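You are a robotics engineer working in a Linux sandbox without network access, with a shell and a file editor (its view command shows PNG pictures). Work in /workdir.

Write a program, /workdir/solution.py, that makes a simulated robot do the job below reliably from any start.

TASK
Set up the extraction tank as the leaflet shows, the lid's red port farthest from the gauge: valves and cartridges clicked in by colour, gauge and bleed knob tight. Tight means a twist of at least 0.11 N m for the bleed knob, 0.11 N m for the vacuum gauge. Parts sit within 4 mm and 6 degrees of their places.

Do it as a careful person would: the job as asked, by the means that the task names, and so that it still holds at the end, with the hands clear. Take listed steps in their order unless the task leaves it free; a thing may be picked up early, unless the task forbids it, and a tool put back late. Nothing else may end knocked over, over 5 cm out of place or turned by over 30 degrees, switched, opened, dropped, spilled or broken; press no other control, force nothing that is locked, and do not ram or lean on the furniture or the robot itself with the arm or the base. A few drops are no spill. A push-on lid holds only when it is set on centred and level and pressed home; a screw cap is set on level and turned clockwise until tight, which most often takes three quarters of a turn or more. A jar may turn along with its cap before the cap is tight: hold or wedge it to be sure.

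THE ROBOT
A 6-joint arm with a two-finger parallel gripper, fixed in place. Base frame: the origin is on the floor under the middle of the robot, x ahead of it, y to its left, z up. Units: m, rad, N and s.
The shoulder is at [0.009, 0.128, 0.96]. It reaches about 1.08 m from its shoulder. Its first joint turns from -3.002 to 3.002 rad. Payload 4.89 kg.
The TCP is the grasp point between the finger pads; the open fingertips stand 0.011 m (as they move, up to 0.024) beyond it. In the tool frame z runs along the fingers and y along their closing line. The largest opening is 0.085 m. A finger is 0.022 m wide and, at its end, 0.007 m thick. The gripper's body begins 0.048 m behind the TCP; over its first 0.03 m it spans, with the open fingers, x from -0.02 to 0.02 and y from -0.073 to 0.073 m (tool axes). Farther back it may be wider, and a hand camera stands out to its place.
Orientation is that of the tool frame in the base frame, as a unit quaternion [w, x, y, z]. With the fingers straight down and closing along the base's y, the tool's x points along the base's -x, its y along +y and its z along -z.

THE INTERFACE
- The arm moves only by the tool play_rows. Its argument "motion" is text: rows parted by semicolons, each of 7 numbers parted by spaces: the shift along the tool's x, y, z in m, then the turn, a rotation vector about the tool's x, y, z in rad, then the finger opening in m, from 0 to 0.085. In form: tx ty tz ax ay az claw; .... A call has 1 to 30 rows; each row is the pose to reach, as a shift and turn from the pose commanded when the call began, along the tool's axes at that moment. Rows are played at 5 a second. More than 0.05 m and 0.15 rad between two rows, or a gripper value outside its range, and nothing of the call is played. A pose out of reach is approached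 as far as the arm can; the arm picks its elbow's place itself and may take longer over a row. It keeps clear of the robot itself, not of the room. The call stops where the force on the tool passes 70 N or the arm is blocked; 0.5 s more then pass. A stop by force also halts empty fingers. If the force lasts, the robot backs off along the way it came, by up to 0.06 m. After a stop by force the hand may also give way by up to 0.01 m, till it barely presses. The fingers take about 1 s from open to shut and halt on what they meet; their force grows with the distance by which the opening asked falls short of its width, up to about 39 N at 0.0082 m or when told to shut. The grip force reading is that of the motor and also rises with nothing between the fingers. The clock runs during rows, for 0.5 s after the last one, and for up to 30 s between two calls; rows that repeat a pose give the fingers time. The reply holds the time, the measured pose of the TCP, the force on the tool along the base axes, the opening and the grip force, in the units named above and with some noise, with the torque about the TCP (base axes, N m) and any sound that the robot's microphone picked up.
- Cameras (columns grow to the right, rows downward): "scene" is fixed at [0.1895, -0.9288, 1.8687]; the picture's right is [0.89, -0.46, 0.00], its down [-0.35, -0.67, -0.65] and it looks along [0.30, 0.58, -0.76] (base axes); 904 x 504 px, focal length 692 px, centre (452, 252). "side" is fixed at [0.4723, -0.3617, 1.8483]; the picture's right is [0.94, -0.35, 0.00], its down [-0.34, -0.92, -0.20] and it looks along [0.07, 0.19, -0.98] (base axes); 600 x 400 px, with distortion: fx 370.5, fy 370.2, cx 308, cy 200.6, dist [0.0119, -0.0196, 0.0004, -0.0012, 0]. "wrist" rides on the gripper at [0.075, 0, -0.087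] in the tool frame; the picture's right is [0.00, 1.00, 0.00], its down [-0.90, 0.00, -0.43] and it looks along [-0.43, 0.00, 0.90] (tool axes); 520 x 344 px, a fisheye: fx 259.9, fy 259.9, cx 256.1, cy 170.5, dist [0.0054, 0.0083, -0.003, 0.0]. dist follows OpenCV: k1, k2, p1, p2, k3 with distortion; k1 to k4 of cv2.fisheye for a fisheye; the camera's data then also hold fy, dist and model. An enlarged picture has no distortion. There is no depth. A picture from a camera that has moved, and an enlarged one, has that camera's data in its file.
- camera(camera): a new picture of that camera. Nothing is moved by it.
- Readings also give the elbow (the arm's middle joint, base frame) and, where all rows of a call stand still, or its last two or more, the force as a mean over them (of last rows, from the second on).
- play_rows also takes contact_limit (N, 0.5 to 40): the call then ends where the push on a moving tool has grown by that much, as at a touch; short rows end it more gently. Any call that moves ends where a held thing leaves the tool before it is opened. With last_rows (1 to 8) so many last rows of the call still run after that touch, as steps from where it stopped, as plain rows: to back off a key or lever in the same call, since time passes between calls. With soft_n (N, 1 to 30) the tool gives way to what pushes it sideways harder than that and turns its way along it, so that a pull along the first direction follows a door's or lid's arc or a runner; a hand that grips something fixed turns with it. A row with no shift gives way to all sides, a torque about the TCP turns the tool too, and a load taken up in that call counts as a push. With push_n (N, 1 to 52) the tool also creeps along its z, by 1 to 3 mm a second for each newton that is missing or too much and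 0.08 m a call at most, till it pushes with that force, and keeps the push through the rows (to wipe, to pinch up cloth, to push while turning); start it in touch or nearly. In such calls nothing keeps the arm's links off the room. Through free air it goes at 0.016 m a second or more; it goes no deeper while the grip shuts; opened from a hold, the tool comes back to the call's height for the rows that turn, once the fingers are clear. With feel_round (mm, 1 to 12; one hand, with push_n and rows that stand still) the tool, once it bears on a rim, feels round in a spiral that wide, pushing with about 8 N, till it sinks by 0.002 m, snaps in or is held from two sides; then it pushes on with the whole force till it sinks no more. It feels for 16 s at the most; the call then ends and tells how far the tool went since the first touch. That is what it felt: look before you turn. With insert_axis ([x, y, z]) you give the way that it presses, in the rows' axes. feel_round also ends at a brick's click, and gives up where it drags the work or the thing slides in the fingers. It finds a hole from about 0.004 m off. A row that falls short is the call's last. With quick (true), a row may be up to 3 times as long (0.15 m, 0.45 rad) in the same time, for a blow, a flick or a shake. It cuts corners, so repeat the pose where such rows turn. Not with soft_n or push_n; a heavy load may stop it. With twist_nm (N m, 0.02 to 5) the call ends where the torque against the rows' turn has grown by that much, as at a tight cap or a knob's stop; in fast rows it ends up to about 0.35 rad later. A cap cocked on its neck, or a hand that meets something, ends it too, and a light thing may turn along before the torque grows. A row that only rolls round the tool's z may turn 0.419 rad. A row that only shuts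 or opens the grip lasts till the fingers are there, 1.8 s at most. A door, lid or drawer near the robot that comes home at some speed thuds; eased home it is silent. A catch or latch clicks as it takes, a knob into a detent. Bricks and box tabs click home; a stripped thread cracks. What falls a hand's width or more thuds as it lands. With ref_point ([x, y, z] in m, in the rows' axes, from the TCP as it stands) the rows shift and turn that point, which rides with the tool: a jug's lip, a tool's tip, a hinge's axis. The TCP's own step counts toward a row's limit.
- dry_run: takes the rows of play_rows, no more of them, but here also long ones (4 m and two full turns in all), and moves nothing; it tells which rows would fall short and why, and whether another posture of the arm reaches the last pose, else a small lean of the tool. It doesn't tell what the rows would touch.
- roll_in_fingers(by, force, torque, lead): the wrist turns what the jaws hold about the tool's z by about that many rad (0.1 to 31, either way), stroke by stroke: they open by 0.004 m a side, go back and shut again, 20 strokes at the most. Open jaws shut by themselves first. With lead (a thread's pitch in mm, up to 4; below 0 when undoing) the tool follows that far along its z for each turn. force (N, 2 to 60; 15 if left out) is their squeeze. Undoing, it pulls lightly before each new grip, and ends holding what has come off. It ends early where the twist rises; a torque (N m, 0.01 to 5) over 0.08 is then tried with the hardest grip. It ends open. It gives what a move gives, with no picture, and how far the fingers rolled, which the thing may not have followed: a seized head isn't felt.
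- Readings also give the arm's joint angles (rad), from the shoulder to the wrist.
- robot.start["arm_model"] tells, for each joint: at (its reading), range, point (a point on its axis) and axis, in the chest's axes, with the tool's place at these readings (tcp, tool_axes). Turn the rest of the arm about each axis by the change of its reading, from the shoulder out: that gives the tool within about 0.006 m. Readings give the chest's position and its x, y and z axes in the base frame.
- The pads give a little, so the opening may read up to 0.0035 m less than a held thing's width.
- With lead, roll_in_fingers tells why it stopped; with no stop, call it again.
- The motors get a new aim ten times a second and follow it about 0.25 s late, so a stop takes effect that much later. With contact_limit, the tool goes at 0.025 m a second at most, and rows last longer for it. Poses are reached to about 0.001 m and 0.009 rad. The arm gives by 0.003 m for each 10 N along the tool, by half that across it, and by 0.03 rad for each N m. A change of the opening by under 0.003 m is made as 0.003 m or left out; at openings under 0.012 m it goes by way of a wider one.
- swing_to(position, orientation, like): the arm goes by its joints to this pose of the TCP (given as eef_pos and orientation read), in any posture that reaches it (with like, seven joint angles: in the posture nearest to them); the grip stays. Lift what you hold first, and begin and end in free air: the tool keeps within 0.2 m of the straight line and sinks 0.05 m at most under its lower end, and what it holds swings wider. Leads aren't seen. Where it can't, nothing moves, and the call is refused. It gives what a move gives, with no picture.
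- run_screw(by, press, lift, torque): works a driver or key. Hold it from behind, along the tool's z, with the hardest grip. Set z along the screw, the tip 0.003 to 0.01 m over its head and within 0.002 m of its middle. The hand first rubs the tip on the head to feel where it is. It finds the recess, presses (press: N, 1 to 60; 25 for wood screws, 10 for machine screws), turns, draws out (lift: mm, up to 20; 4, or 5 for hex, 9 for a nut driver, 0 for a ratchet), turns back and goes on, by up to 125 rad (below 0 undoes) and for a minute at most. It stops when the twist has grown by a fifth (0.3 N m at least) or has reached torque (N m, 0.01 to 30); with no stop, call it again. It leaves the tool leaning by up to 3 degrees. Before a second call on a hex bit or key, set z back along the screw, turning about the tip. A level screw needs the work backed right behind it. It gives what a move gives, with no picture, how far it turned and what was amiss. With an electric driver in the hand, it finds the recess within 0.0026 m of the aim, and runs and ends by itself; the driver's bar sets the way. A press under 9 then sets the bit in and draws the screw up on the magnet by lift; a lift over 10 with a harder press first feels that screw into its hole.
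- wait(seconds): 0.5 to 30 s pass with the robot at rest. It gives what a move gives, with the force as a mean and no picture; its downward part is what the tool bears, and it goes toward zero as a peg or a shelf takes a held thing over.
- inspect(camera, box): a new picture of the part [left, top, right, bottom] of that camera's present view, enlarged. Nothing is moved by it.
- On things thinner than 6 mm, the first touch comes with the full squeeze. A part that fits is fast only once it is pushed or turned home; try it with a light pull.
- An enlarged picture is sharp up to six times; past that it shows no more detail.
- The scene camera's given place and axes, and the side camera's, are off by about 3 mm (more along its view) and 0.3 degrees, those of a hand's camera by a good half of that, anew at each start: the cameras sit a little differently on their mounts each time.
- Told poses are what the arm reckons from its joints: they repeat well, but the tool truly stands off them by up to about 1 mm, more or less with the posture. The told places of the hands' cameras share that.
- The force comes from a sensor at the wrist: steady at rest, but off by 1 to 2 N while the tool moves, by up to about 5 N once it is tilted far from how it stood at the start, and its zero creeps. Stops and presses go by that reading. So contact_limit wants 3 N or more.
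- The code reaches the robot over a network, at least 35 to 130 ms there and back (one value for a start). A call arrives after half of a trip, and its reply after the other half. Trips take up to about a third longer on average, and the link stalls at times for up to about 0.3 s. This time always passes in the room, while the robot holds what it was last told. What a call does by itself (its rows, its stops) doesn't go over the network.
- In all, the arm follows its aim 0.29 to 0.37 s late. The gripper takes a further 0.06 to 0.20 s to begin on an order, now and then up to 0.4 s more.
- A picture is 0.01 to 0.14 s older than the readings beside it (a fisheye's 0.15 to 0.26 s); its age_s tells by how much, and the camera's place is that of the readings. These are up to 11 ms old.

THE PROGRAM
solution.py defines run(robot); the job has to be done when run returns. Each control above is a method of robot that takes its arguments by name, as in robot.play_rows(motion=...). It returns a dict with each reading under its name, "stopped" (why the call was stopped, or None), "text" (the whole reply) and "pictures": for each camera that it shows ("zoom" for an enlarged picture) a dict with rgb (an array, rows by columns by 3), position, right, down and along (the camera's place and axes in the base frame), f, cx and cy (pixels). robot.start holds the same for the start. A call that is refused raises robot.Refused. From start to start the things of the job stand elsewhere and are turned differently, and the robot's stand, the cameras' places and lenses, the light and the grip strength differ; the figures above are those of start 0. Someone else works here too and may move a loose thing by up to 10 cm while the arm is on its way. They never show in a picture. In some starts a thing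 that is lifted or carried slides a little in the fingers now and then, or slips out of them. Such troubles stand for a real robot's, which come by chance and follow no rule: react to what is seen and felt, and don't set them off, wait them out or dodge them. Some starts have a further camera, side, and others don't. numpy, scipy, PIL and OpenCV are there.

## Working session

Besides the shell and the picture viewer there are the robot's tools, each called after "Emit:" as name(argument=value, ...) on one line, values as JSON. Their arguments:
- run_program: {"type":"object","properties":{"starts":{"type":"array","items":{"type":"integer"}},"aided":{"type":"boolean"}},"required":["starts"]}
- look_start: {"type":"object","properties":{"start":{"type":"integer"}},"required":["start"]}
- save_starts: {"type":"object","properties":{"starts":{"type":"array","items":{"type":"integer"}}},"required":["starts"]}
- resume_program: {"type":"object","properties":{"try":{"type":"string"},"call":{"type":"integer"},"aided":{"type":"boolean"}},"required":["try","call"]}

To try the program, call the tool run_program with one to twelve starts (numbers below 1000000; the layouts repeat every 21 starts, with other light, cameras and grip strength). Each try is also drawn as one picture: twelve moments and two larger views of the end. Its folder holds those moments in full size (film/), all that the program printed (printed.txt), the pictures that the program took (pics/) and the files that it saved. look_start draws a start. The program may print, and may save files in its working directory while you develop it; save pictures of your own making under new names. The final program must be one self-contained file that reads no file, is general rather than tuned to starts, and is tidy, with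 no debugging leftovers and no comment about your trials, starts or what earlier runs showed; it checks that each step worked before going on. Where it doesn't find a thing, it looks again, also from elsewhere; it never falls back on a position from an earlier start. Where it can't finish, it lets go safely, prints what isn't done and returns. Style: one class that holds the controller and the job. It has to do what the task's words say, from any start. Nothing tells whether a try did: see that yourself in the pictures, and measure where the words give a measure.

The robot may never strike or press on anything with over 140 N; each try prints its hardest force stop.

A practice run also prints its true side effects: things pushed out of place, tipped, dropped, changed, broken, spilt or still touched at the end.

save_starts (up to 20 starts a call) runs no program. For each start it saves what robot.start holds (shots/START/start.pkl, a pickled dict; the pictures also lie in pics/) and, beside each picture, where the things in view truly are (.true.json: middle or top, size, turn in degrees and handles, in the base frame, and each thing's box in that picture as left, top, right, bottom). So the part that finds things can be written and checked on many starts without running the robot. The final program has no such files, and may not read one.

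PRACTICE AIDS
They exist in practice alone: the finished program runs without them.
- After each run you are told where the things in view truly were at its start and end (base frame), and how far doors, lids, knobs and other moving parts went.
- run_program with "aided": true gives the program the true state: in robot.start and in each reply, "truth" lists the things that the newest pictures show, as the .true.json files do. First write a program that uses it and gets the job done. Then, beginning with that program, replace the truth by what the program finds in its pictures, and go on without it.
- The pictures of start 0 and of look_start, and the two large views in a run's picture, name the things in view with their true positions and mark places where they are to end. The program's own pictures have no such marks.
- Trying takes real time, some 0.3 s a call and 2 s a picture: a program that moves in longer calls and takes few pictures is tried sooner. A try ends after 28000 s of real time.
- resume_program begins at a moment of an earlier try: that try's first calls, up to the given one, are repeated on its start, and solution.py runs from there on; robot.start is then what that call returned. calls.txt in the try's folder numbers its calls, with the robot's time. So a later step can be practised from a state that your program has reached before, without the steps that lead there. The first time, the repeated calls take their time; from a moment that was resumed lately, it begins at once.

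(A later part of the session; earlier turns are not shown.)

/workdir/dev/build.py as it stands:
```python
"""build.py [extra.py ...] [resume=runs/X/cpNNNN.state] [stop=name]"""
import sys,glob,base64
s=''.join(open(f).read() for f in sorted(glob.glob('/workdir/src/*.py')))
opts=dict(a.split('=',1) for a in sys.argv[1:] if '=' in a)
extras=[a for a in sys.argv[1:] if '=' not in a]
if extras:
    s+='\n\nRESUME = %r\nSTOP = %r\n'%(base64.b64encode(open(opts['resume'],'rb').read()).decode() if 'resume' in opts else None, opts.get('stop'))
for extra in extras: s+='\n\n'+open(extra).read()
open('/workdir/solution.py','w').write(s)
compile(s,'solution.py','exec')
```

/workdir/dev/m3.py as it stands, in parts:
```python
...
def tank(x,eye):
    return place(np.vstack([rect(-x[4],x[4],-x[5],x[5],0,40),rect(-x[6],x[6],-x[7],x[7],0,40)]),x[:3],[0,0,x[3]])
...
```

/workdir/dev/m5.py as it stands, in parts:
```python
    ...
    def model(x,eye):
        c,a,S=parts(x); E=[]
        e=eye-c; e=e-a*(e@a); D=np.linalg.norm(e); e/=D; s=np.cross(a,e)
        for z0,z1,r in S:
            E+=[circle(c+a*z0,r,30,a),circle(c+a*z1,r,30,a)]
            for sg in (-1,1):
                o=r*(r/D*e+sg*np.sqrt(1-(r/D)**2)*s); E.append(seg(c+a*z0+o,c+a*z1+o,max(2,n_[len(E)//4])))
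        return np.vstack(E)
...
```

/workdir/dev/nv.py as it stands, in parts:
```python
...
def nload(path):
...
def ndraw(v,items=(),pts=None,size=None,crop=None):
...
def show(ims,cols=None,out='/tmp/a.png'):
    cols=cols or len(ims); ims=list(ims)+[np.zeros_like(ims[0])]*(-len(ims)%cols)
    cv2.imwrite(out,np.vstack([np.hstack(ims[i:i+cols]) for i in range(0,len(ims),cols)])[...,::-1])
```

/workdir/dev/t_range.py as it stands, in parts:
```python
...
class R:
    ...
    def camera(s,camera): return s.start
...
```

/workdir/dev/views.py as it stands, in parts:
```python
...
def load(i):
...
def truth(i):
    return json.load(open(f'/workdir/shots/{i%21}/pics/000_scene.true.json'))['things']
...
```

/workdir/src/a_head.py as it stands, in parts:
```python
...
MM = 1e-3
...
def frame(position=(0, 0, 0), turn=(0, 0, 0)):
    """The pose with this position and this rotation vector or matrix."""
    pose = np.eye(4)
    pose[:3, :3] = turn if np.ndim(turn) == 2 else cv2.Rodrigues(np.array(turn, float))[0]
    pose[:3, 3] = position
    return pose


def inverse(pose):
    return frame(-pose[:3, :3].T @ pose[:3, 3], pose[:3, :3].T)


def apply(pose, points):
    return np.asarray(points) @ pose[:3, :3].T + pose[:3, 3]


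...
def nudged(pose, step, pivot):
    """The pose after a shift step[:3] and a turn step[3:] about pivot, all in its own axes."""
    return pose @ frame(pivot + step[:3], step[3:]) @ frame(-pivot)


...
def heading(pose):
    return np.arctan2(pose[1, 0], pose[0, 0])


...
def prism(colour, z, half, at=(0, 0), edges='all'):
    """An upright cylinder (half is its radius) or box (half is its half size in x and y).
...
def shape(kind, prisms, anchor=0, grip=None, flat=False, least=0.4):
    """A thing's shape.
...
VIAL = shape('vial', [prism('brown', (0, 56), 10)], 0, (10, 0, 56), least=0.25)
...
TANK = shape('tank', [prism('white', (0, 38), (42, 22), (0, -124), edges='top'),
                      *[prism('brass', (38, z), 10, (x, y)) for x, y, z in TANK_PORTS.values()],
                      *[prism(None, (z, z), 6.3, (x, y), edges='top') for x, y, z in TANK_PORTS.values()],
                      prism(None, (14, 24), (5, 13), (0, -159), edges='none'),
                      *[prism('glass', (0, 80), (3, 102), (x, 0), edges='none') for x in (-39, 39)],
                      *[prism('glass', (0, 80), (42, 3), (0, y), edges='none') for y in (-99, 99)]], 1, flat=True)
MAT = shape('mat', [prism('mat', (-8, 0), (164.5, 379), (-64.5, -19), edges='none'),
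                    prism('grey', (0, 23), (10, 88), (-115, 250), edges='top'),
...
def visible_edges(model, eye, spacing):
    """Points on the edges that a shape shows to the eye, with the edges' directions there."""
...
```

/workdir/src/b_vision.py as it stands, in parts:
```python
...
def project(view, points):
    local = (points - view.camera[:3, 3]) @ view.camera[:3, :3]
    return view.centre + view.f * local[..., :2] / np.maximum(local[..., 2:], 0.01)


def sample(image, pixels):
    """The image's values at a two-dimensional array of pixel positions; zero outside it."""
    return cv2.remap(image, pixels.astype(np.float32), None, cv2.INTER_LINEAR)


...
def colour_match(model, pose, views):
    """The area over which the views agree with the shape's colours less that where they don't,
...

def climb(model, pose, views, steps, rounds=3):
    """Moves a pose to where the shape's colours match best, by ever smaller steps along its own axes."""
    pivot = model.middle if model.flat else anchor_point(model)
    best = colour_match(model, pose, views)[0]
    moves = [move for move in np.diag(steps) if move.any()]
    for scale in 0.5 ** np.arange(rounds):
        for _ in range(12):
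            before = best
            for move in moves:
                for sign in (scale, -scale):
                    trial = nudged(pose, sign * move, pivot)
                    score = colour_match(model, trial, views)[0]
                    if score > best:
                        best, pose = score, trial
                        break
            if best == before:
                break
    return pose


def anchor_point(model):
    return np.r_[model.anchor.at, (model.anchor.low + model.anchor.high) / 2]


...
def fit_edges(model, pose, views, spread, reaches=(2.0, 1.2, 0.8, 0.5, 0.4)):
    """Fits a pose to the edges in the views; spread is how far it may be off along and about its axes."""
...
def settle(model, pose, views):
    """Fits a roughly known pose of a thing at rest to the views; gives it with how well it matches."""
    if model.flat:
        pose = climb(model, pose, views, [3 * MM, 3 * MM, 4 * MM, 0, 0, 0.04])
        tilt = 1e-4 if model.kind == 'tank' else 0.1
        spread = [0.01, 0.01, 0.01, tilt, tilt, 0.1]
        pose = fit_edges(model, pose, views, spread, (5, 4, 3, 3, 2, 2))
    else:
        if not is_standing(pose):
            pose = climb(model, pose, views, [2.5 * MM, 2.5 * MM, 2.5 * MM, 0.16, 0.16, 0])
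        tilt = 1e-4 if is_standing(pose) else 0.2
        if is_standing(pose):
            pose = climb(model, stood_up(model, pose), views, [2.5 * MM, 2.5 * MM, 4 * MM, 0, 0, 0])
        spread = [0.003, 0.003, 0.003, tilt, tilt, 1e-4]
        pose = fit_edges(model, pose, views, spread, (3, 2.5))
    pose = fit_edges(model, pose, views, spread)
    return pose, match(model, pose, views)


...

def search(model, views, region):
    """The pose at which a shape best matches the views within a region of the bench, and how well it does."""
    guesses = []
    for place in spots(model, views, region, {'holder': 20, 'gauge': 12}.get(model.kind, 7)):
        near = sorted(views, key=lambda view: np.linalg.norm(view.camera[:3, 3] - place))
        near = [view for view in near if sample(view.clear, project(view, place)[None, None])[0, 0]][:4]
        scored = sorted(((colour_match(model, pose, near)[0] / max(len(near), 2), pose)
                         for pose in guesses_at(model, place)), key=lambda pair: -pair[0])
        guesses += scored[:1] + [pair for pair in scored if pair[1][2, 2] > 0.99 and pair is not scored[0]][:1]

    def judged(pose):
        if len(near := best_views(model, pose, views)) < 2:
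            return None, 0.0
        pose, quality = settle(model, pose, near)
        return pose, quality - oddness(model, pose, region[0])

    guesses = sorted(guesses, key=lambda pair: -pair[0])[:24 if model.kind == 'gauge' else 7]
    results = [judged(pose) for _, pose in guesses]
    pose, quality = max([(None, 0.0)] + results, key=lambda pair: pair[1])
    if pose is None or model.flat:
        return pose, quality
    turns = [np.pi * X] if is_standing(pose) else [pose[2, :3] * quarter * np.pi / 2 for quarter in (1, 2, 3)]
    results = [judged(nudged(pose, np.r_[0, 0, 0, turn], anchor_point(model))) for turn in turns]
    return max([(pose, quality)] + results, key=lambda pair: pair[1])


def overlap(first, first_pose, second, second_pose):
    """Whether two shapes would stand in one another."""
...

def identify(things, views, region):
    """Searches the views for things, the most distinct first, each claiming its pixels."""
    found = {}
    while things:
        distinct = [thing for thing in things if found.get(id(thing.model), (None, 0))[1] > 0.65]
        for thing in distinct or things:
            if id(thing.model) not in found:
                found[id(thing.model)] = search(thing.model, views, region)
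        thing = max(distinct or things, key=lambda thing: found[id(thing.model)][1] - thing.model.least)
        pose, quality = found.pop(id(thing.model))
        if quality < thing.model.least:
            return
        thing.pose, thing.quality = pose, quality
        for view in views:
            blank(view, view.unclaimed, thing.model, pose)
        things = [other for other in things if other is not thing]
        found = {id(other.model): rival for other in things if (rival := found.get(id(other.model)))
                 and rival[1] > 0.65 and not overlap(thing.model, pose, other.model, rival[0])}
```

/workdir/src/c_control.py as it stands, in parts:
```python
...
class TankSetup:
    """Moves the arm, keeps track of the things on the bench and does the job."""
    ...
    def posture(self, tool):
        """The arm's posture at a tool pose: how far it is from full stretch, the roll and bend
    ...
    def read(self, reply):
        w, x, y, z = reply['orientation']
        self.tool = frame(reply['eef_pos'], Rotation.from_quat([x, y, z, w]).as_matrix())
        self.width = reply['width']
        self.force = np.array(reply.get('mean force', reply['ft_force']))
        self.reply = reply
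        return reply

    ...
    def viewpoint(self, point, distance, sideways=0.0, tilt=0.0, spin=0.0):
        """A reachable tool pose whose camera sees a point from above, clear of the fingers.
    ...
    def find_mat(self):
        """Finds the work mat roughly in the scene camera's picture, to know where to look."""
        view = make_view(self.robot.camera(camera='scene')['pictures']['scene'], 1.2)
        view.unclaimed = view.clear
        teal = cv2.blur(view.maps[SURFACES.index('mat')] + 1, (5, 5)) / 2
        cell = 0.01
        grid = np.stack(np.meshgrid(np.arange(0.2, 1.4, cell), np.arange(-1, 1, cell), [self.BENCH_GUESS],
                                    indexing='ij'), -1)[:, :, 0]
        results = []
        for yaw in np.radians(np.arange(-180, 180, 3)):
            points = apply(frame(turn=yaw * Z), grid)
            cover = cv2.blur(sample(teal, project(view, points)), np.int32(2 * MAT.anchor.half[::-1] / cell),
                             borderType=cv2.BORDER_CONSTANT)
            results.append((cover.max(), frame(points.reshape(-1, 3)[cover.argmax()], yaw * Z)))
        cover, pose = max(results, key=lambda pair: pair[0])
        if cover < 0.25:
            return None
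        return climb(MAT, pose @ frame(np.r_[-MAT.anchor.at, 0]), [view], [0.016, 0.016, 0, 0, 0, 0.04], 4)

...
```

View /tmp/a.png

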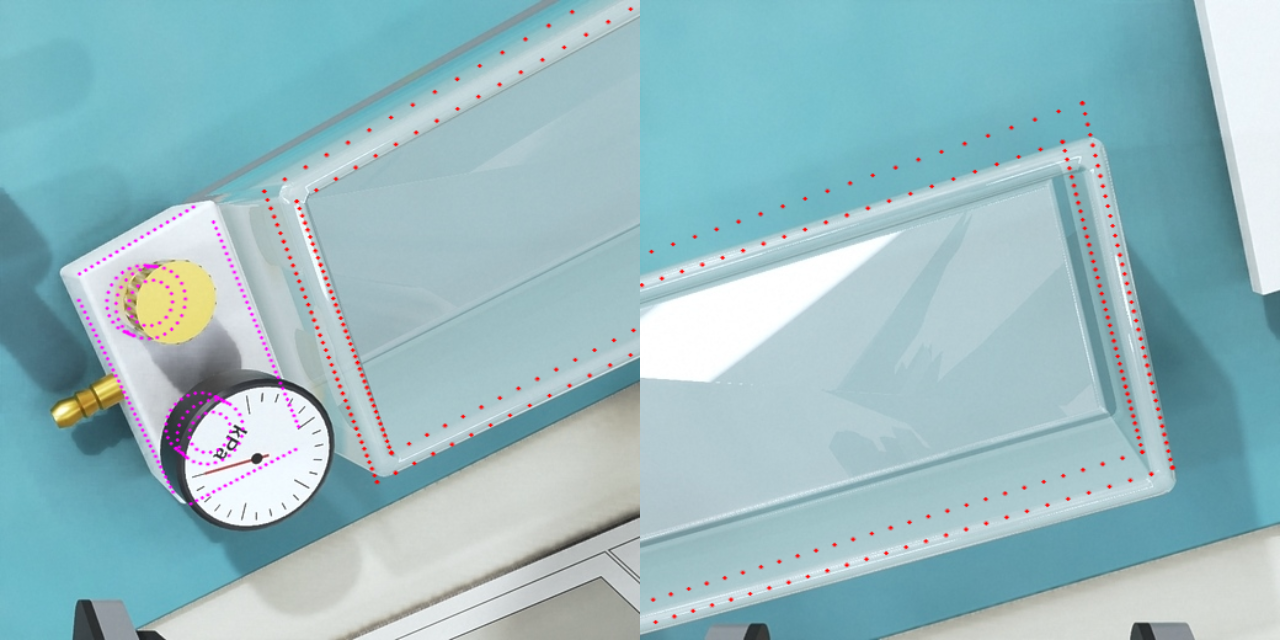

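```bash
cd /workdir && python3 - <<'E'
p='src/a_head.py'; s=open(p).read()
s=s.replace("""MAT = shape('mat',""","""RIM = shape('rim', [prism('glass', (80, 80), (42, 102), edges='top')], flat=True)
MAT = shape('mat',""")
open(p,'w').write(s)
p='src/b_vision.py'; s=open(p).read()
old=s[s.index("def climb("):s.index("def anchor_point")]
new='''def climb(score, pose, pivot, steps, rounds=3):
    """Moves a pose to where a score is highest, by ever smaller steps along and about its own axes."""
    best = score(pose)
    moves = [move for move in np.diag(steps) if move.any()]
    for scale in 0.5 ** np.arange(rounds):
        for _ in range(12):
            before = best
            for move in moves:
                for sign in (scale, -scale):
                    trial = nudged(pose, sign * move, pivot)
                    if (value := score(trial)) > best:
                        best, pose = value, trial
                        break
            if best == before:
                break
    return pose


def fit_colours(model, pose, views, steps, rounds=3):
    """Moves a pose to where the shape's colours match best."""
    pivot = model.middle if model.flat else anchor_point(model)
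    return climb(lambda trial: colour_match(model, trial, views)[0], pose, pivot, steps, rounds)


def fit_rim(pose, views):
    """Fits the tank's pose to the outline of its glass rim, which is paler than the mat behind it.

    Gives the pose and the share of the outline in view that shows so.
    """
    edges = visible_edges(RIM, Z, 2 * MM)
    across = np.array([1, -1])[:, None, None] * np.cross(edges[:, 3:], Z)
    chromas = [np.linalg.norm(view.lab[..., 1:], axis=2) for view in views]

    def contrasts(trial, gap):
        found = []
        for view, chroma in zip(views, chromas):
            pixels = project(view, apply(trial, edges[:, :3] + gap * across))
            outside, inside = sample(chroma, pixels)
            found.append(((outside - inside) / (outside + 3))[sample(view.inner, pixels).min(0) > 0])
        return np.concatenate(found)

    for gap in np.array([16, 8, 4, 2, 1, 0.5]) * MM:
        pose = climb(lambda trial: np.clip(contrasts(trial, gap), -0.25, 0.25).sum(), pose, RIM.middle,
                     [gap / 2, gap / 2, 0, 0, 0, 5 * gap], 2)
    return pose, np.mean(contrasts(pose, MM) > 0.1)


'''
s=s.replace(old,new)
s=s.replace("pose = climb(model, pose, views,","pose = fit_colours(model, pose, views,").replace("pose = climb(model, stood_up","pose = fit_colours(model, stood_up")
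open(p,'w').write(s)
p='src/c_control.py'; s=open(p).read()
s=s.replace("return climb(MAT,","return fit_colours(MAT,")
open(p,'w').write(s)
E
grep -n "climb(" src/*.py
cat > /tmp/t.py <<'E'
exec(open('/workdir/dev/nv.py').read())
d=nload('019:7')
for dx,dy,dyaw in ((0,0,0),(10,5,0),(-10,-8,.05),(0,0,-.1),(0,15,.1)):
    p,q=fit_rim(d.tank@frame((dx*MM,dy*MM,0),dyaw*Z),d.views); r=inverse(d.tank)@p
    print(r[:3,3]*1e3,np.degrees(heading(r)),q,(apply(r,(0,-.13,0))-(0,-.13,0))*1e3)
p2=fit_edges(RIM,p,d.views,[.001,.001,1e-5,1e-4,1e-4,.01],(0.8,0.5,0.4)); r=inverse(d.tank)@p2; print(r[:3,3]*1e3,np.degrees(heading(r)))
e=nload('019:24')
ims=[ndraw(v,[(RIM,p),(TANK,p)],None,420) for v in d.views]+[ndraw(v,[(VIAL,e.things['vial 4'][0])],None,420) for v in e.views]
print(e.things['vial 4'][0][:3])
show(ims,3)
E
python3 /tmp/t.py
```

```text
src/b_vision.py:91:def climb(score, pose, pivot, steps, rounds=3):
src/b_vision.py:112:    return climb(lambda trial: colour_match(model, trial, views)[0], pose, pivot, steps, rounds)
src/b_vision.py:133:        pose = climb(lambda trial: np.clip(contrasts(trial, gap), -0.25, 0.25).sum(), pose, RIM.middle,
[13.48  7.93 -0.  ] -6.230916022047699 0.3295774647887324 [-0.63  8.7  -0.  ]
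[16.45  4.18 -0.  ] -7.734930234266109 0.3553008595988539 [-1.05  5.36 -0.  ]
[-1.94 15.29  0.  ] -1.6472536610011161 0.4606413994169096 [-5.68 15.34  0.  ]
[16.48  4.19  0.  ] -7.663310509874751 0.3438395415472779 [-0.85  5.35  0.  ]
[-11.83   6.33  -0.  ] 0.7878169683048813 0.18397626112759644 [-10.04   6.34  -0.  ]
[-11.64   6.29  -0.  ] 0.8167999285989165
[[ 1.    0.    0.    0.72]
 [-0.    1.    0.   -0.32]
 [-0.   -0.    1.    0.75]]
```

View /tmp/a.png

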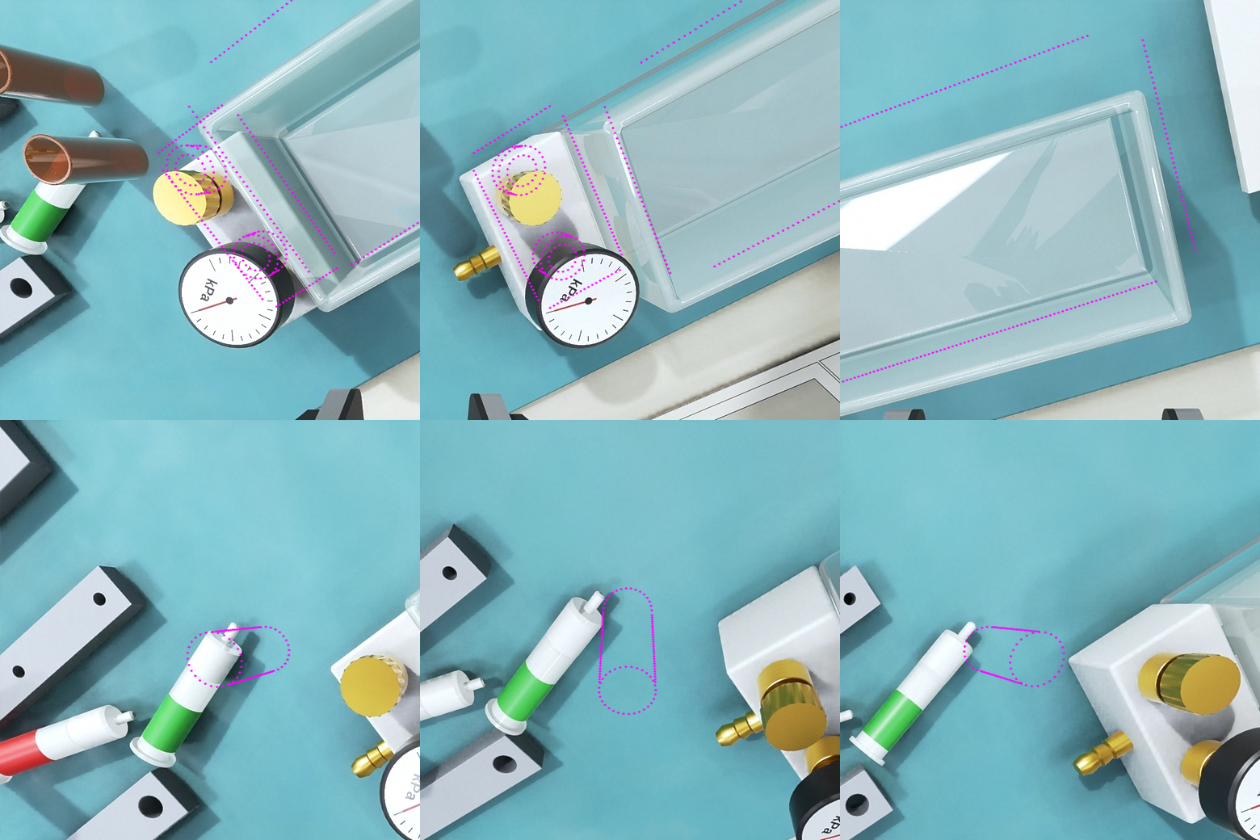

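```bash
cd /workdir && python3 - <<'E'
p='src/b_vision.py'; s=open(p).read()
old=s[s.index("def fit_rim("):s.index("def anchor_point")]
new='''def fit_rim(pose, views):
    """Fits the tank's pose to the outline of its glass rim, which is paler than the mat behind it.

    Gives the pose and the share of the outline in view that shows so.
    """
    edges = visible_edges(RIM, Z, 4 * MM)
    points, outward = edges[:, :3], np.cross(edges[:, 3:], Z)
    chromas = [np.linalg.norm(view.lab[..., 1:], axis=2) for view in views]

    def contrasts(trial, gap, shifts=np.zeros(1)):
        """How much paler it is inside than outside each point, shifted across its edge."""
        total = count = 0
        for view, chroma in zip(views, chromas):
            middles = points + shifts[:, None, None] * np.abs(outward)
            outside, inside = (project(view, apply(trial, middles + side * outward)) for side in (gap, -gap))
            seen = np.sum((apply(inverse(trial), view.camera[:3, 3]) - points) * outward, 1) < 0.004
            seen = seen * sample(view.inner, outside) * sample(view.inner, inside)
            total += seen * np.clip(1 - (sample(chroma, inside) + 3) / (sample(chroma, outside) + 3), -0.3, 0.3)
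            count += seen
        return total, count

    shifts = np.arange(-25, 25.1) * MM
    trials = []
    for angle in np.arange(-0.25, 0.25, 0.006):
        turned = pose @ frame(turn=angle * Z)
        sums = contrasts(turned, MM, shifts)[0] @ np.abs(outward[:, :2])
        trials.append((sums.max(0).sum(), turned @ frame(np.r_[shifts[sums.argmax(0)], 0])))
    pose = climb(lambda trial: contrasts(trial, 0.4 * MM)[0].sum(), max(trials, key=lambda pair: pair[0])[1],
                 RIM.middle, [0.4 * MM, 0.4 * MM, 0, 0, 0, 0.003])
    total, count = contrasts(pose, MM)
    return pose, total.sum() / (0.3 * count.sum() + 1)


'''
s=s.replace(old,new)
s=s.replace("def search(model, views, region):\n    \"\"\"The pose at which a shape best matches the views within a region of the bench, and how well it does.\"\"\"",
"def search(model, views, region, known=()):\n    \"\"\"The pose, clear of known things, at which a shape best matches the views within a region\n    of the bench, and how well it does.\"\"\"")
s=s.replace("""        pose, quality = settle(model, pose, near)
        return pose, quality""","""        pose, quality = settle(model, pose, near)
        if any(overlap(model, pose, *other) for other in known):
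            return None, 0.0
        return pose, quality""")
s=s.replace("def identify(things, views, region):","def identify(things, views, region, known):")
s=s.replace("search(thing.model, views, region)","search(thing.model, views, region, known)")
s=s.replace("""        thing.pose, thing.quality = pose, quality
""","""        thing.pose, known = pose, known + [(thing.model, pose)]
""")
open(p,'w').write(s)
E
cat > /tmp/t.py <<'E'
exec(open('/workdir/dev/nv.py').read())
import time
d=nload('019:7')
for dx,dy,dyaw in ((0,0,0),(10,5,0),(-10,-8,.05),(0,0,-.1),(0,15,.1)):
    t=time.time(); p,q=fit_rim(d.tank@frame((dx*MM,dy*MM,0),dyaw*Z),d.views); r=inverse(d.tank)@p
    print(r[:3,3]*1e3,np.degrees(heading(r)),q,(apply(r,(0,-.13,0))-(0,-.13,0))*1e3,time.time()-t)
p2=fit_edges(RIM,p,d.views,[.001,.001,1e-5,1e-4,1e-4,.01],(0.8,0.5,0.4)); r=inverse(d.tank)@p2; print(r[:3,3]*1e3,np.degrees(heading(r)))
ims=[ndraw(v,[(RIM,p),(TANK,p)],None,520) for v in d.views]
show(ims,3)
e=nload('019:12')
for n,(q,_) in e.things.items():
    if 'vial' in n: print(n,q[:3,3])
E
python3 /tmp/t.py
```

```text
[ 8.14  6.02 -0.  ] -0.35809862195675307 0.697599838827258 [ 7.32  6.02 -0.  ] 0.26563143730163574
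[ 8.11  6.02 -0.  ] -0.35809862195675235 0.697056422723788 [ 7.3   6.02 -0.  ] 0.25769996643066406
[  7.7  -11.67  -0.  ] -0.4583662361046488 0.6495436998171228 [  6.66 -11.67  -0.  ] 0.2715115547180176
[9.54 5.15 0.  ] -1.7475212751489935 0.240697013997586 [ 5.57  5.21 -0.  ] 0.2786591053009033
[ 9.53  5.71 -0.  ] -1.8048170546620872 0.2702263746216399 [ 5.43  5.77 -0.  ] 0.25847864151000977
[9.9  6.16 0.  ] -1.8218894206396974
vial holder [ 0.8  -0.15  0.84]
vial 1 [ 0.72 -0.32  0.75]
vial 2 [ 0.57 -0.51  0.75]
vial 3 [ 0.72 -0.32  0.75]
vial 4 [ 0.72 -0.32  0.75]
```

View /tmp/a.png

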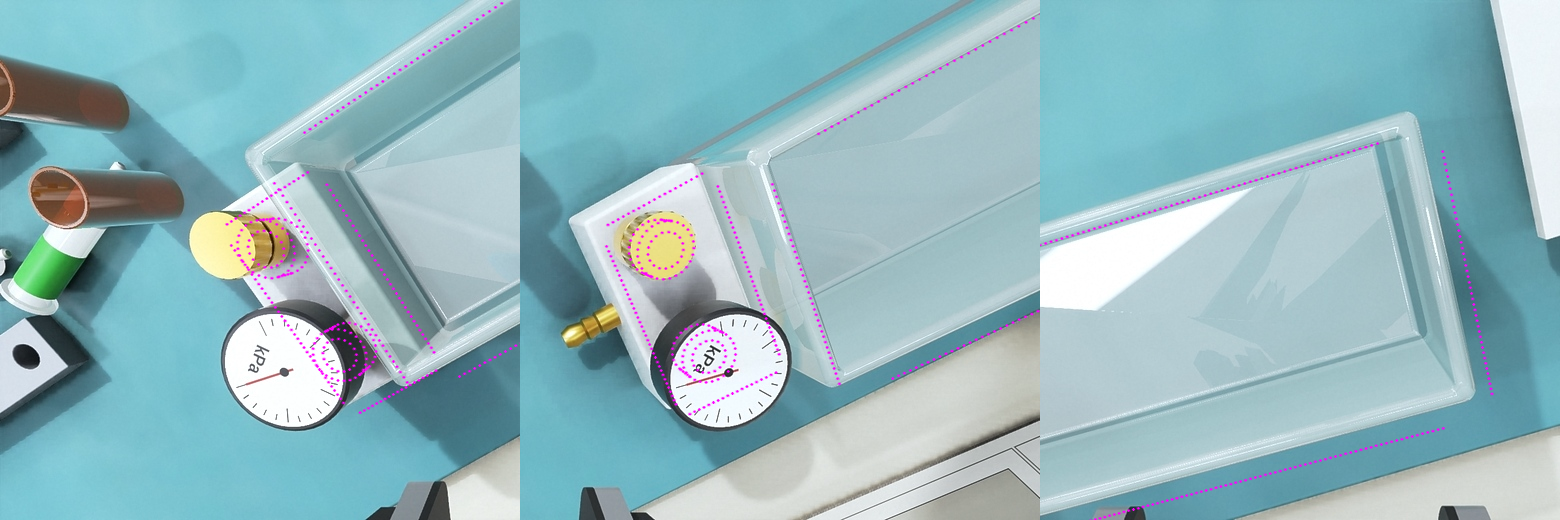

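```bash
cd /workdir && sed -i 's/points, outward = edges\[:, :3\], np.cross(edges\[:, 3:\], Z)/points, outward = edges[:, :3], np.cross(Z, edges[:, 3:])/' src/b_vision.py && python3 /tmp/t.py
```

```text
[3.74 1.17 0.  ] -1.690225495635917 0.8185146587274917 [-0.09  1.23 -0.  ] 0.2555251121520996
[ 3.66  1.11 -0.  ] -1.6902254956359173 0.8273101348524556 [-0.17  1.17 -0.  ] 0.26065945625305176
[3.74 1.15 0.  ] -1.6186057712445654 0.8175086534601437 [0.07 1.2  0.  ] 0.2490990161895752
[3.74 1.08 0.  ] -1.6615776058793703 0.825095231758805 [-0.03  1.14  0.  ] 0.26302242279052734
[ 3.7   1.16 -0.  ] -1.675901550757652 0.8195819810686706 [-0.1   1.21 -0.  ] 0.26793694496154785
[ 3.81  1.43 -0.  ] -1.791036350042765
vial holder [ 0.8  -0.15  0.84]
vial 1 [ 0.72 -0.32  0.75]
vial 2 [ 0.57 -0.51  0.75]
vial 3 [ 0.72 -0.32  0.75]
vial 4 [ 0.72 -0.32  0.75]
```

View /tmp/a.png

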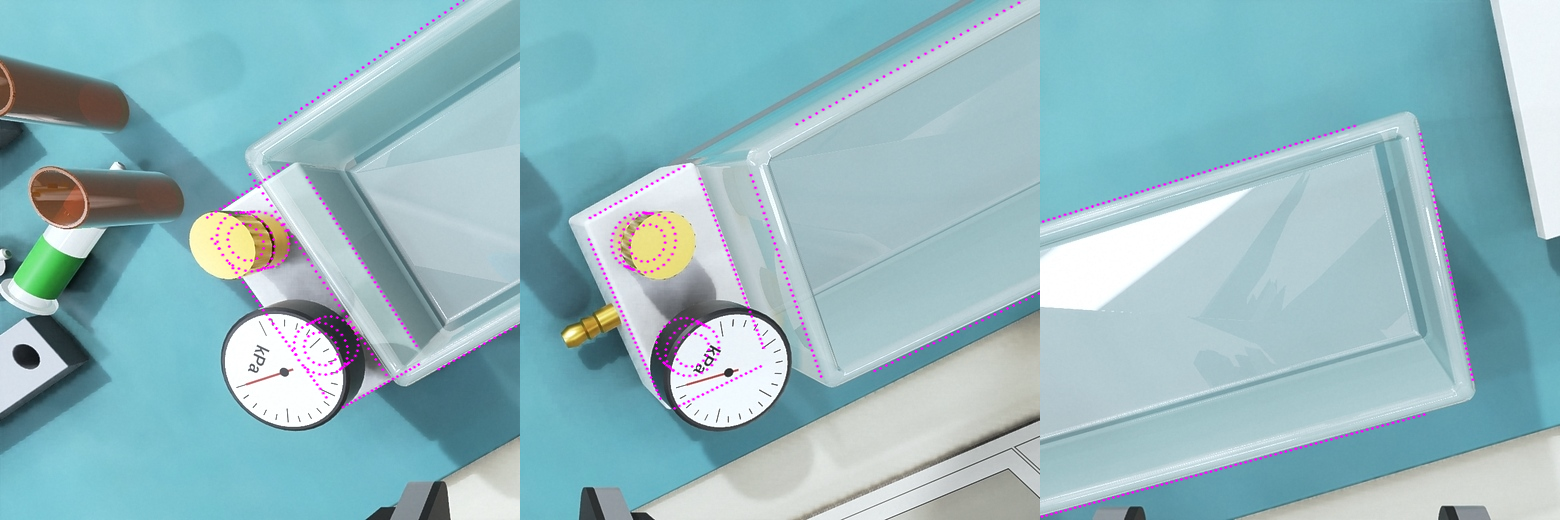

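```bash
cd /workdir && cat dev/views.py | head -40; cat > /tmp/t.py <<'E'
exec(open('/workdir/dev/nv.py').read())
ims=[]
for k in ('019:12','019:16','019:19'):
    d=nload(k)
    c=apply(d.pose,(0,0,.045)) if k!='019:19' else np.array([.782,-.179,.8])
    ims+=[ndraw(v,[],None,260,(c,.03)) for v in d.views]
d=nload('019:14'); ims+=[ndraw(v,[],None,260) for v in d.views]
d=nload('019:13'); ims+=[ndraw(v,[],None,260) for v in d.views]
show(ims,6)
E
python3 /tmp/t.py
```

```text
import sys,pickle,glob,json,time; sys.path.insert(0,'/workdir')
from solution import *
def load(i):
    f=sorted(glob.glob(f'/workdir/runs/*_start{i}/views.pkl'))[-1]
    d=pickle.load(open(f,'rb')); out=[]
    for v in d['views']:
        c=v['told']
        w=make_view(dict(rgb=v['rgb'],position=c[:3,3],right=c[:3,0],down=c[:3,1],along=c[:3,2],f=v['f'],cx=v['centre'][0]+.5,cy=v['centre'][1]+.5),v['pixel']*v['f'])
        w.clear=v['clear']; w.tool=v['tool']; w.inner=cv2.erode(w.clear,np.ones((9,9),np.uint8),borderValue=0); w.unclaimed=w.clear.copy()
        out.append(w)
    return d['mat'],out
def truth(i):
    return json.load(open(f'/workdir/shots/{i%21}/pics/000_scene.true.json'))['things']
def sheet(ims,out,cols,size):
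    ims=[cv2.resize(im,(size,size),interpolation=cv2.INTER_AREA) for im in ims]
    while len(ims)%cols: ims.append(0*ims[0])
    cv2.imwrite(out,np.vstack([np.hstack(ims[k:k+cols]) for k in range(0,len(ims),cols)])[...,::-1])
def u8(v): return (v.rgb*255).astype(np.uint8)
def draw(im,v,model,pose,col=(255,0,255)):
    e=visible_edges(model,apply(inverse(pose),v.camera[:3,3]),1.5*MM)
    for p in project(v,apply(pose,e[:,:3])):
        x,y=np.round(p).astype(int)
        if 0<=x<im.shape[1] and 0<=y<im.shape[0]: im[y,x]=col
if __name__=='__main__':
    mat,vs=load(int(sys.argv[1]))
    ims=[]
    for v in vs:
        im=u8(v).copy(); cs=cv2.findContours(1-v.clear,cv2.RETR_EXTERNAL,cv2.CHAIN_APPROX_SIMPLE)[0]; cv2.drawContours(im,cs,-1,(255,0,0),1); ims.append(im)
        print(im.shape,round(v.f),v.told[:3,3].round(3))
    sheet(ims,'/workdir/pics/v.png',4,380)
```

View /tmp/a.png

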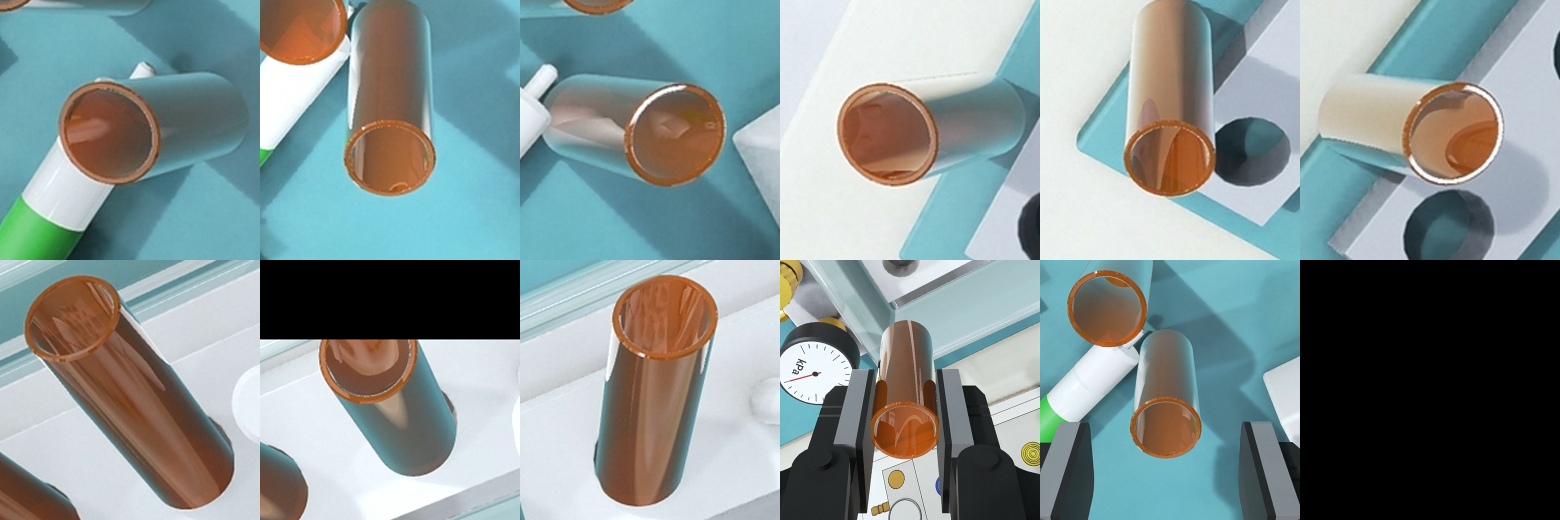

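```bash
cd /workdir && python3 dev/build.py && cat > /tmp/t.py <<'E'
exec(open('/workdir/dev/nv.py').read())
import sys; sys.path.insert(0,'/workdir/dev')
import views as V
mat,vs=V.load(15)
cal=pickle.load(open('/workdir/dev/cal15.pkl','rb')); print(type(cal), [type(c) for c in cal] if not isinstance(cal,dict) else cal.keys())
t=[t for t in V.truth(15) if 'collecting' in t['name'] and t['tilt']>45][0]; print(t)
c=np.array(t['centre'])
near=[v for v in vs if sample(v.clear,project(v,c)[None,None])[0,0]]
show([ndraw(v,[],None,300,(c,.04)) for v in near[:5]])
E
python3 /tmp/t.py; cat dev/t_det.py
```

```text
<class 'tuple'> [<class 'numpy.ndarray'>, <class 'numpy.ndarray'>, <class 'numpy.ndarray'>]
{'name': 'collecting vial', 'centre': [0.63, -0.389, 0.75], 'size': [0.02, 0.02, 0.056], 'yaw': 3.0, 'tilt': 90, 'foot_top_z': [0.736, 0.764], 'box': [477, 421, 501, 456]}
from views import *
def tname(n):
    if n.startswith('vial ') and n!='vial holder': return 'collecting vial'
    return {'lid':'tank lid'}.get(n,n.replace(' valve',' flow valve'))
class R:
    def __init__(s,i): s.start=pickle.load(open(f'/workdir/shots/{i}/start.pkl','rb'))
def report(i,name,model,pose,q,dt):
    if pose is None: print(i,name,'NONE'); return
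    c=apply(pose,model.middle); Q.append('%s%d'%(model.kind[:2],q*100))
    T=min([t for t in truth(i) if t['name']==tname(name)],key=lambda t:np.linalg.norm(c-t['centre']))
    e=(c-T['centre'])*1e3; tl=np.degrees(lean(pose))
    bad=np.linalg.norm(e)>4.5 or abs(tl-T.get('tilt',0))>6 
    if bad or VERB: print(i,name,'err',e.round(1),'tilt',round(tl),T.get('tilt'),'q',round(q,2),'t',round(dt,1),'BAD' if bad else '')
Q=[]
VERB='-v' in sys.argv
for i in [int(a) for a in sys.argv[1:] if a[0]!='-'] or (0,1,2,3,5,7,10,14,15,17):
    mat,vs=load(i); job=TankSetup(R(i)); t0=time.time()
    sv=vs[:12]
    tank,q=settle(TANK,mat,best_views(TANK,mat,sv,4))
    T=Record(model=TANK,pose=tank); 
    c=fit_camera([T],vs[12:],frame(),(5,4,3,2,1.5,1,0.7,0.5)); c1=np.r_[c[:3,3],rotation_vector(c)]; y1=np.degrees(heading(T.pose))
    for v in vs: v.camera=v.told@c
    c=fit_camera([T],vs,c,(1.5,1,0.7,0.5,0.4)); c2=np.r_[c[:3,3],rotation_vector(c)]; y2=np.degrees(heading(T.pose))
    M=Record(model=MAT,pose=fit_edges(MAT,T.pose,sv,[0.003,0.003,0.003,1e-4,1e-4,0.02],(4,3,2,1.5,1)))
    c=fit_camera([T,M],vs,c,(1.5,1,0.7,0.5,0.4)); tank,mat=T.pose,M.pose; tot=np.r_[c[:3,3],rotation_vector(c)]
    if '-c' in sys.argv: print(i,'mat',(mat[:3,3]*1e3).round(1),round(np.degrees(heading(mat)),2),'tank',(tank[:3,3]*1e3).round(1),np.round([y1,y2,np.degrees(heading(tank))],2),'cal',(c1*1e3).round(1),(c2*1e3).round(1),(tot*1e3).round(1))
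    if '-c' in sys.argv: continue
    for v in sv: blank(v,v.unclaimed,TANK,tank); blank(v,v.unclaimed,LEAFLET,mat@LEAFLET_PLACE)
    pickle.dump((c,tank,mat),open(f'/workdir/dev/cal{i}.pkl','wb'))
    region=(mat,(-0.3,-0.56),(0.16,0.48))
    loose=[t for t in job.things.values() if t.name!='tank']
    identify(loose,sv,region)
    for th in loose: report(i,th.name,th.model,th.pose,getattr(th,'quality',0),0)
    print(i,'time',round(time.time()-t0),'q',' '.join(Q)); Q.clear()
    ims=[]
    for v in sv:
        im=u8(v).copy(); draw(im,v,MAT,mat,(255,255,0))
        for th in job.things.values():
            if th.pose is not None: draw(im,v,th.model,th.pose)
        ims.append(im)
    sheet(ims,f'/workdir/pics/det{i}.png',4,520)
```

View /tmp/a.png

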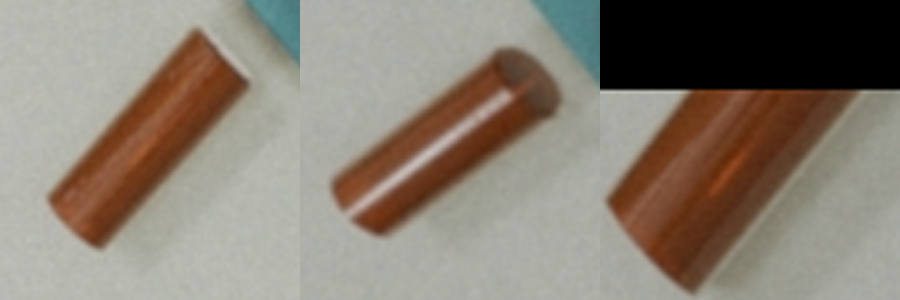

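```bash
cd /workdir && cat > /tmp/t.py <<'E'
exec(open('/workdir/dev/nv.py').read())
mats=pickle.load(open('/workdir/dev/mats.pkl','rb'))
class R:
    def __init__(s,i): s.start=pickle.load(open(f'/workdir/shots/{i}/start.pkl','rb'))
for i in range(20):
    job=TankSetup(R(i)); m=mats[i]; m=m[0] if isinstance(m,tuple) else m
    out=[]
    for z in (0.215,0.255):
        out.append(min(job.posture(m@frame((0,y,z),np.pi*Y)).slack for y in (-.072,.072)))
    tl=[]
    for y in (-.07,.07):
        p=apply(m,(0,y,.08)); t=job.viewpoint(p,.22); cam=apply(inverse(m),(t@job.mount)[:3,3]); tl.append(cam[0]*1e3)
    print(i,m[:3,3].round(3),round(np.degrees(heading(m))),'slack',np.round(np.array(out)*1e3),'cam x',np.round(tl), 'roll',[round(job.posture(m@frame((0,-.13,.08),s*np.pi/2*Z)@frame(turn=np.pi*Y)).roll,2) for s in (1,-1)])
E
python3 /tmp/t.py
```

```text
0 [ 0.79 -0.15  0.75] 0 slack [110.  95.] cam x [-0. -0.] roll [np.float64(-2.11), np.float64(1.03)]
1 [0.84 0.15 0.75] 0 slack [69. 54.] cam x [-11. -33.] roll [np.float64(-1.71), np.float64(1.43)]
2 [ 0.79 -0.06  0.75] 1 slack [128. 113.] cam x [-0. -0.] roll [np.float64(-2.01), np.float64(1.14)]
3 [0.74 0.05 0.75] 0 slack [176. 160.] cam x [-0. -0.] roll [np.float64(-1.88), np.float64(1.26)]
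4 [0.79 0.06 0.75] 0 slack [133. 118.] cam x [-0. -0.] roll [np.float64(-1.86), np.float64(1.28)]
5 [0.83 0.04 0.75] 0 slack [97. 82.] cam x [-11. -11.] roll [np.float64(-1.86), np.float64(1.28)]
6 [0.81 0.2  0.75] 0 slack [82. 68.] cam x [ -0. -22.] roll [np.float64(-1.65), np.float64(1.5)]
7 [0.83 0.15 0.75] 1 slack [75. 61.] cam x [-11. -22.] roll [np.float64(-1.73), np.float64(1.41)]
8 [0.84 0.1  0.75] 0 slack [80. 66.] cam x [-11. -22.] roll [np.float64(-1.78), np.float64(1.36)]
9 [0.8  0.1  0.75] 0 slack [118. 103.] cam x [-0. -0.] roll [np.float64(-1.8), np.float64(1.34)]
10 [0.79 0.2  0.75] 0 slack [101.  86.] cam x [ -0. -11.] roll [np.float64(-1.66), np.float64(1.48)]
11 [0.84 0.06 0.75] 0 slack [84. 70.] cam x [-11. -22.] roll [np.float64(-1.84), np.float64(1.3)]
12 [ 0.6  -0.6   0.75] -45 slack [68. 53.] cam x [-31. -22.] roll [np.float64(-1.95), np.float64(1.2)]
13 [ 0.84 -0.1   0.75] 0 slack [74. 59.] cam x [-20. -11.] roll [np.float64(-2.03), np.float64(1.12)]
14 [ 0.81 -0.39  0.75] -45 slack [ 8. -5.] cam x [-44. -63.] roll [np.float64(-1.58), np.float64(1.56)]
15 [0.85 0.04 0.75] 0 slack [83. 68.] cam x [-11. -22.] roll [np.float64(-1.85), np.float64(1.29)]
16 [0.83 0.05 0.75] 0 slack [99. 84.] cam x [ -0. -11.] roll [np.float64(-1.86), np.float64(1.28)]
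17 [ 0.84 -0.11  0.75] -1 slack [74. 59.] cam x [-20. -11.] roll [np.float64(-2.02), np.float64(1.12)]
18 [0.75 0.09 0.75] -1 slack [159. 143.] cam x [-0. -0.] roll [np.float64(-1.8), np.float64(1.34)]
19 [0.79 0.2  0.75] 0 slack [94. 79.] cam x [ -0. -11.] roll [np.float64(-1.65), np.float64(1.49)]
```

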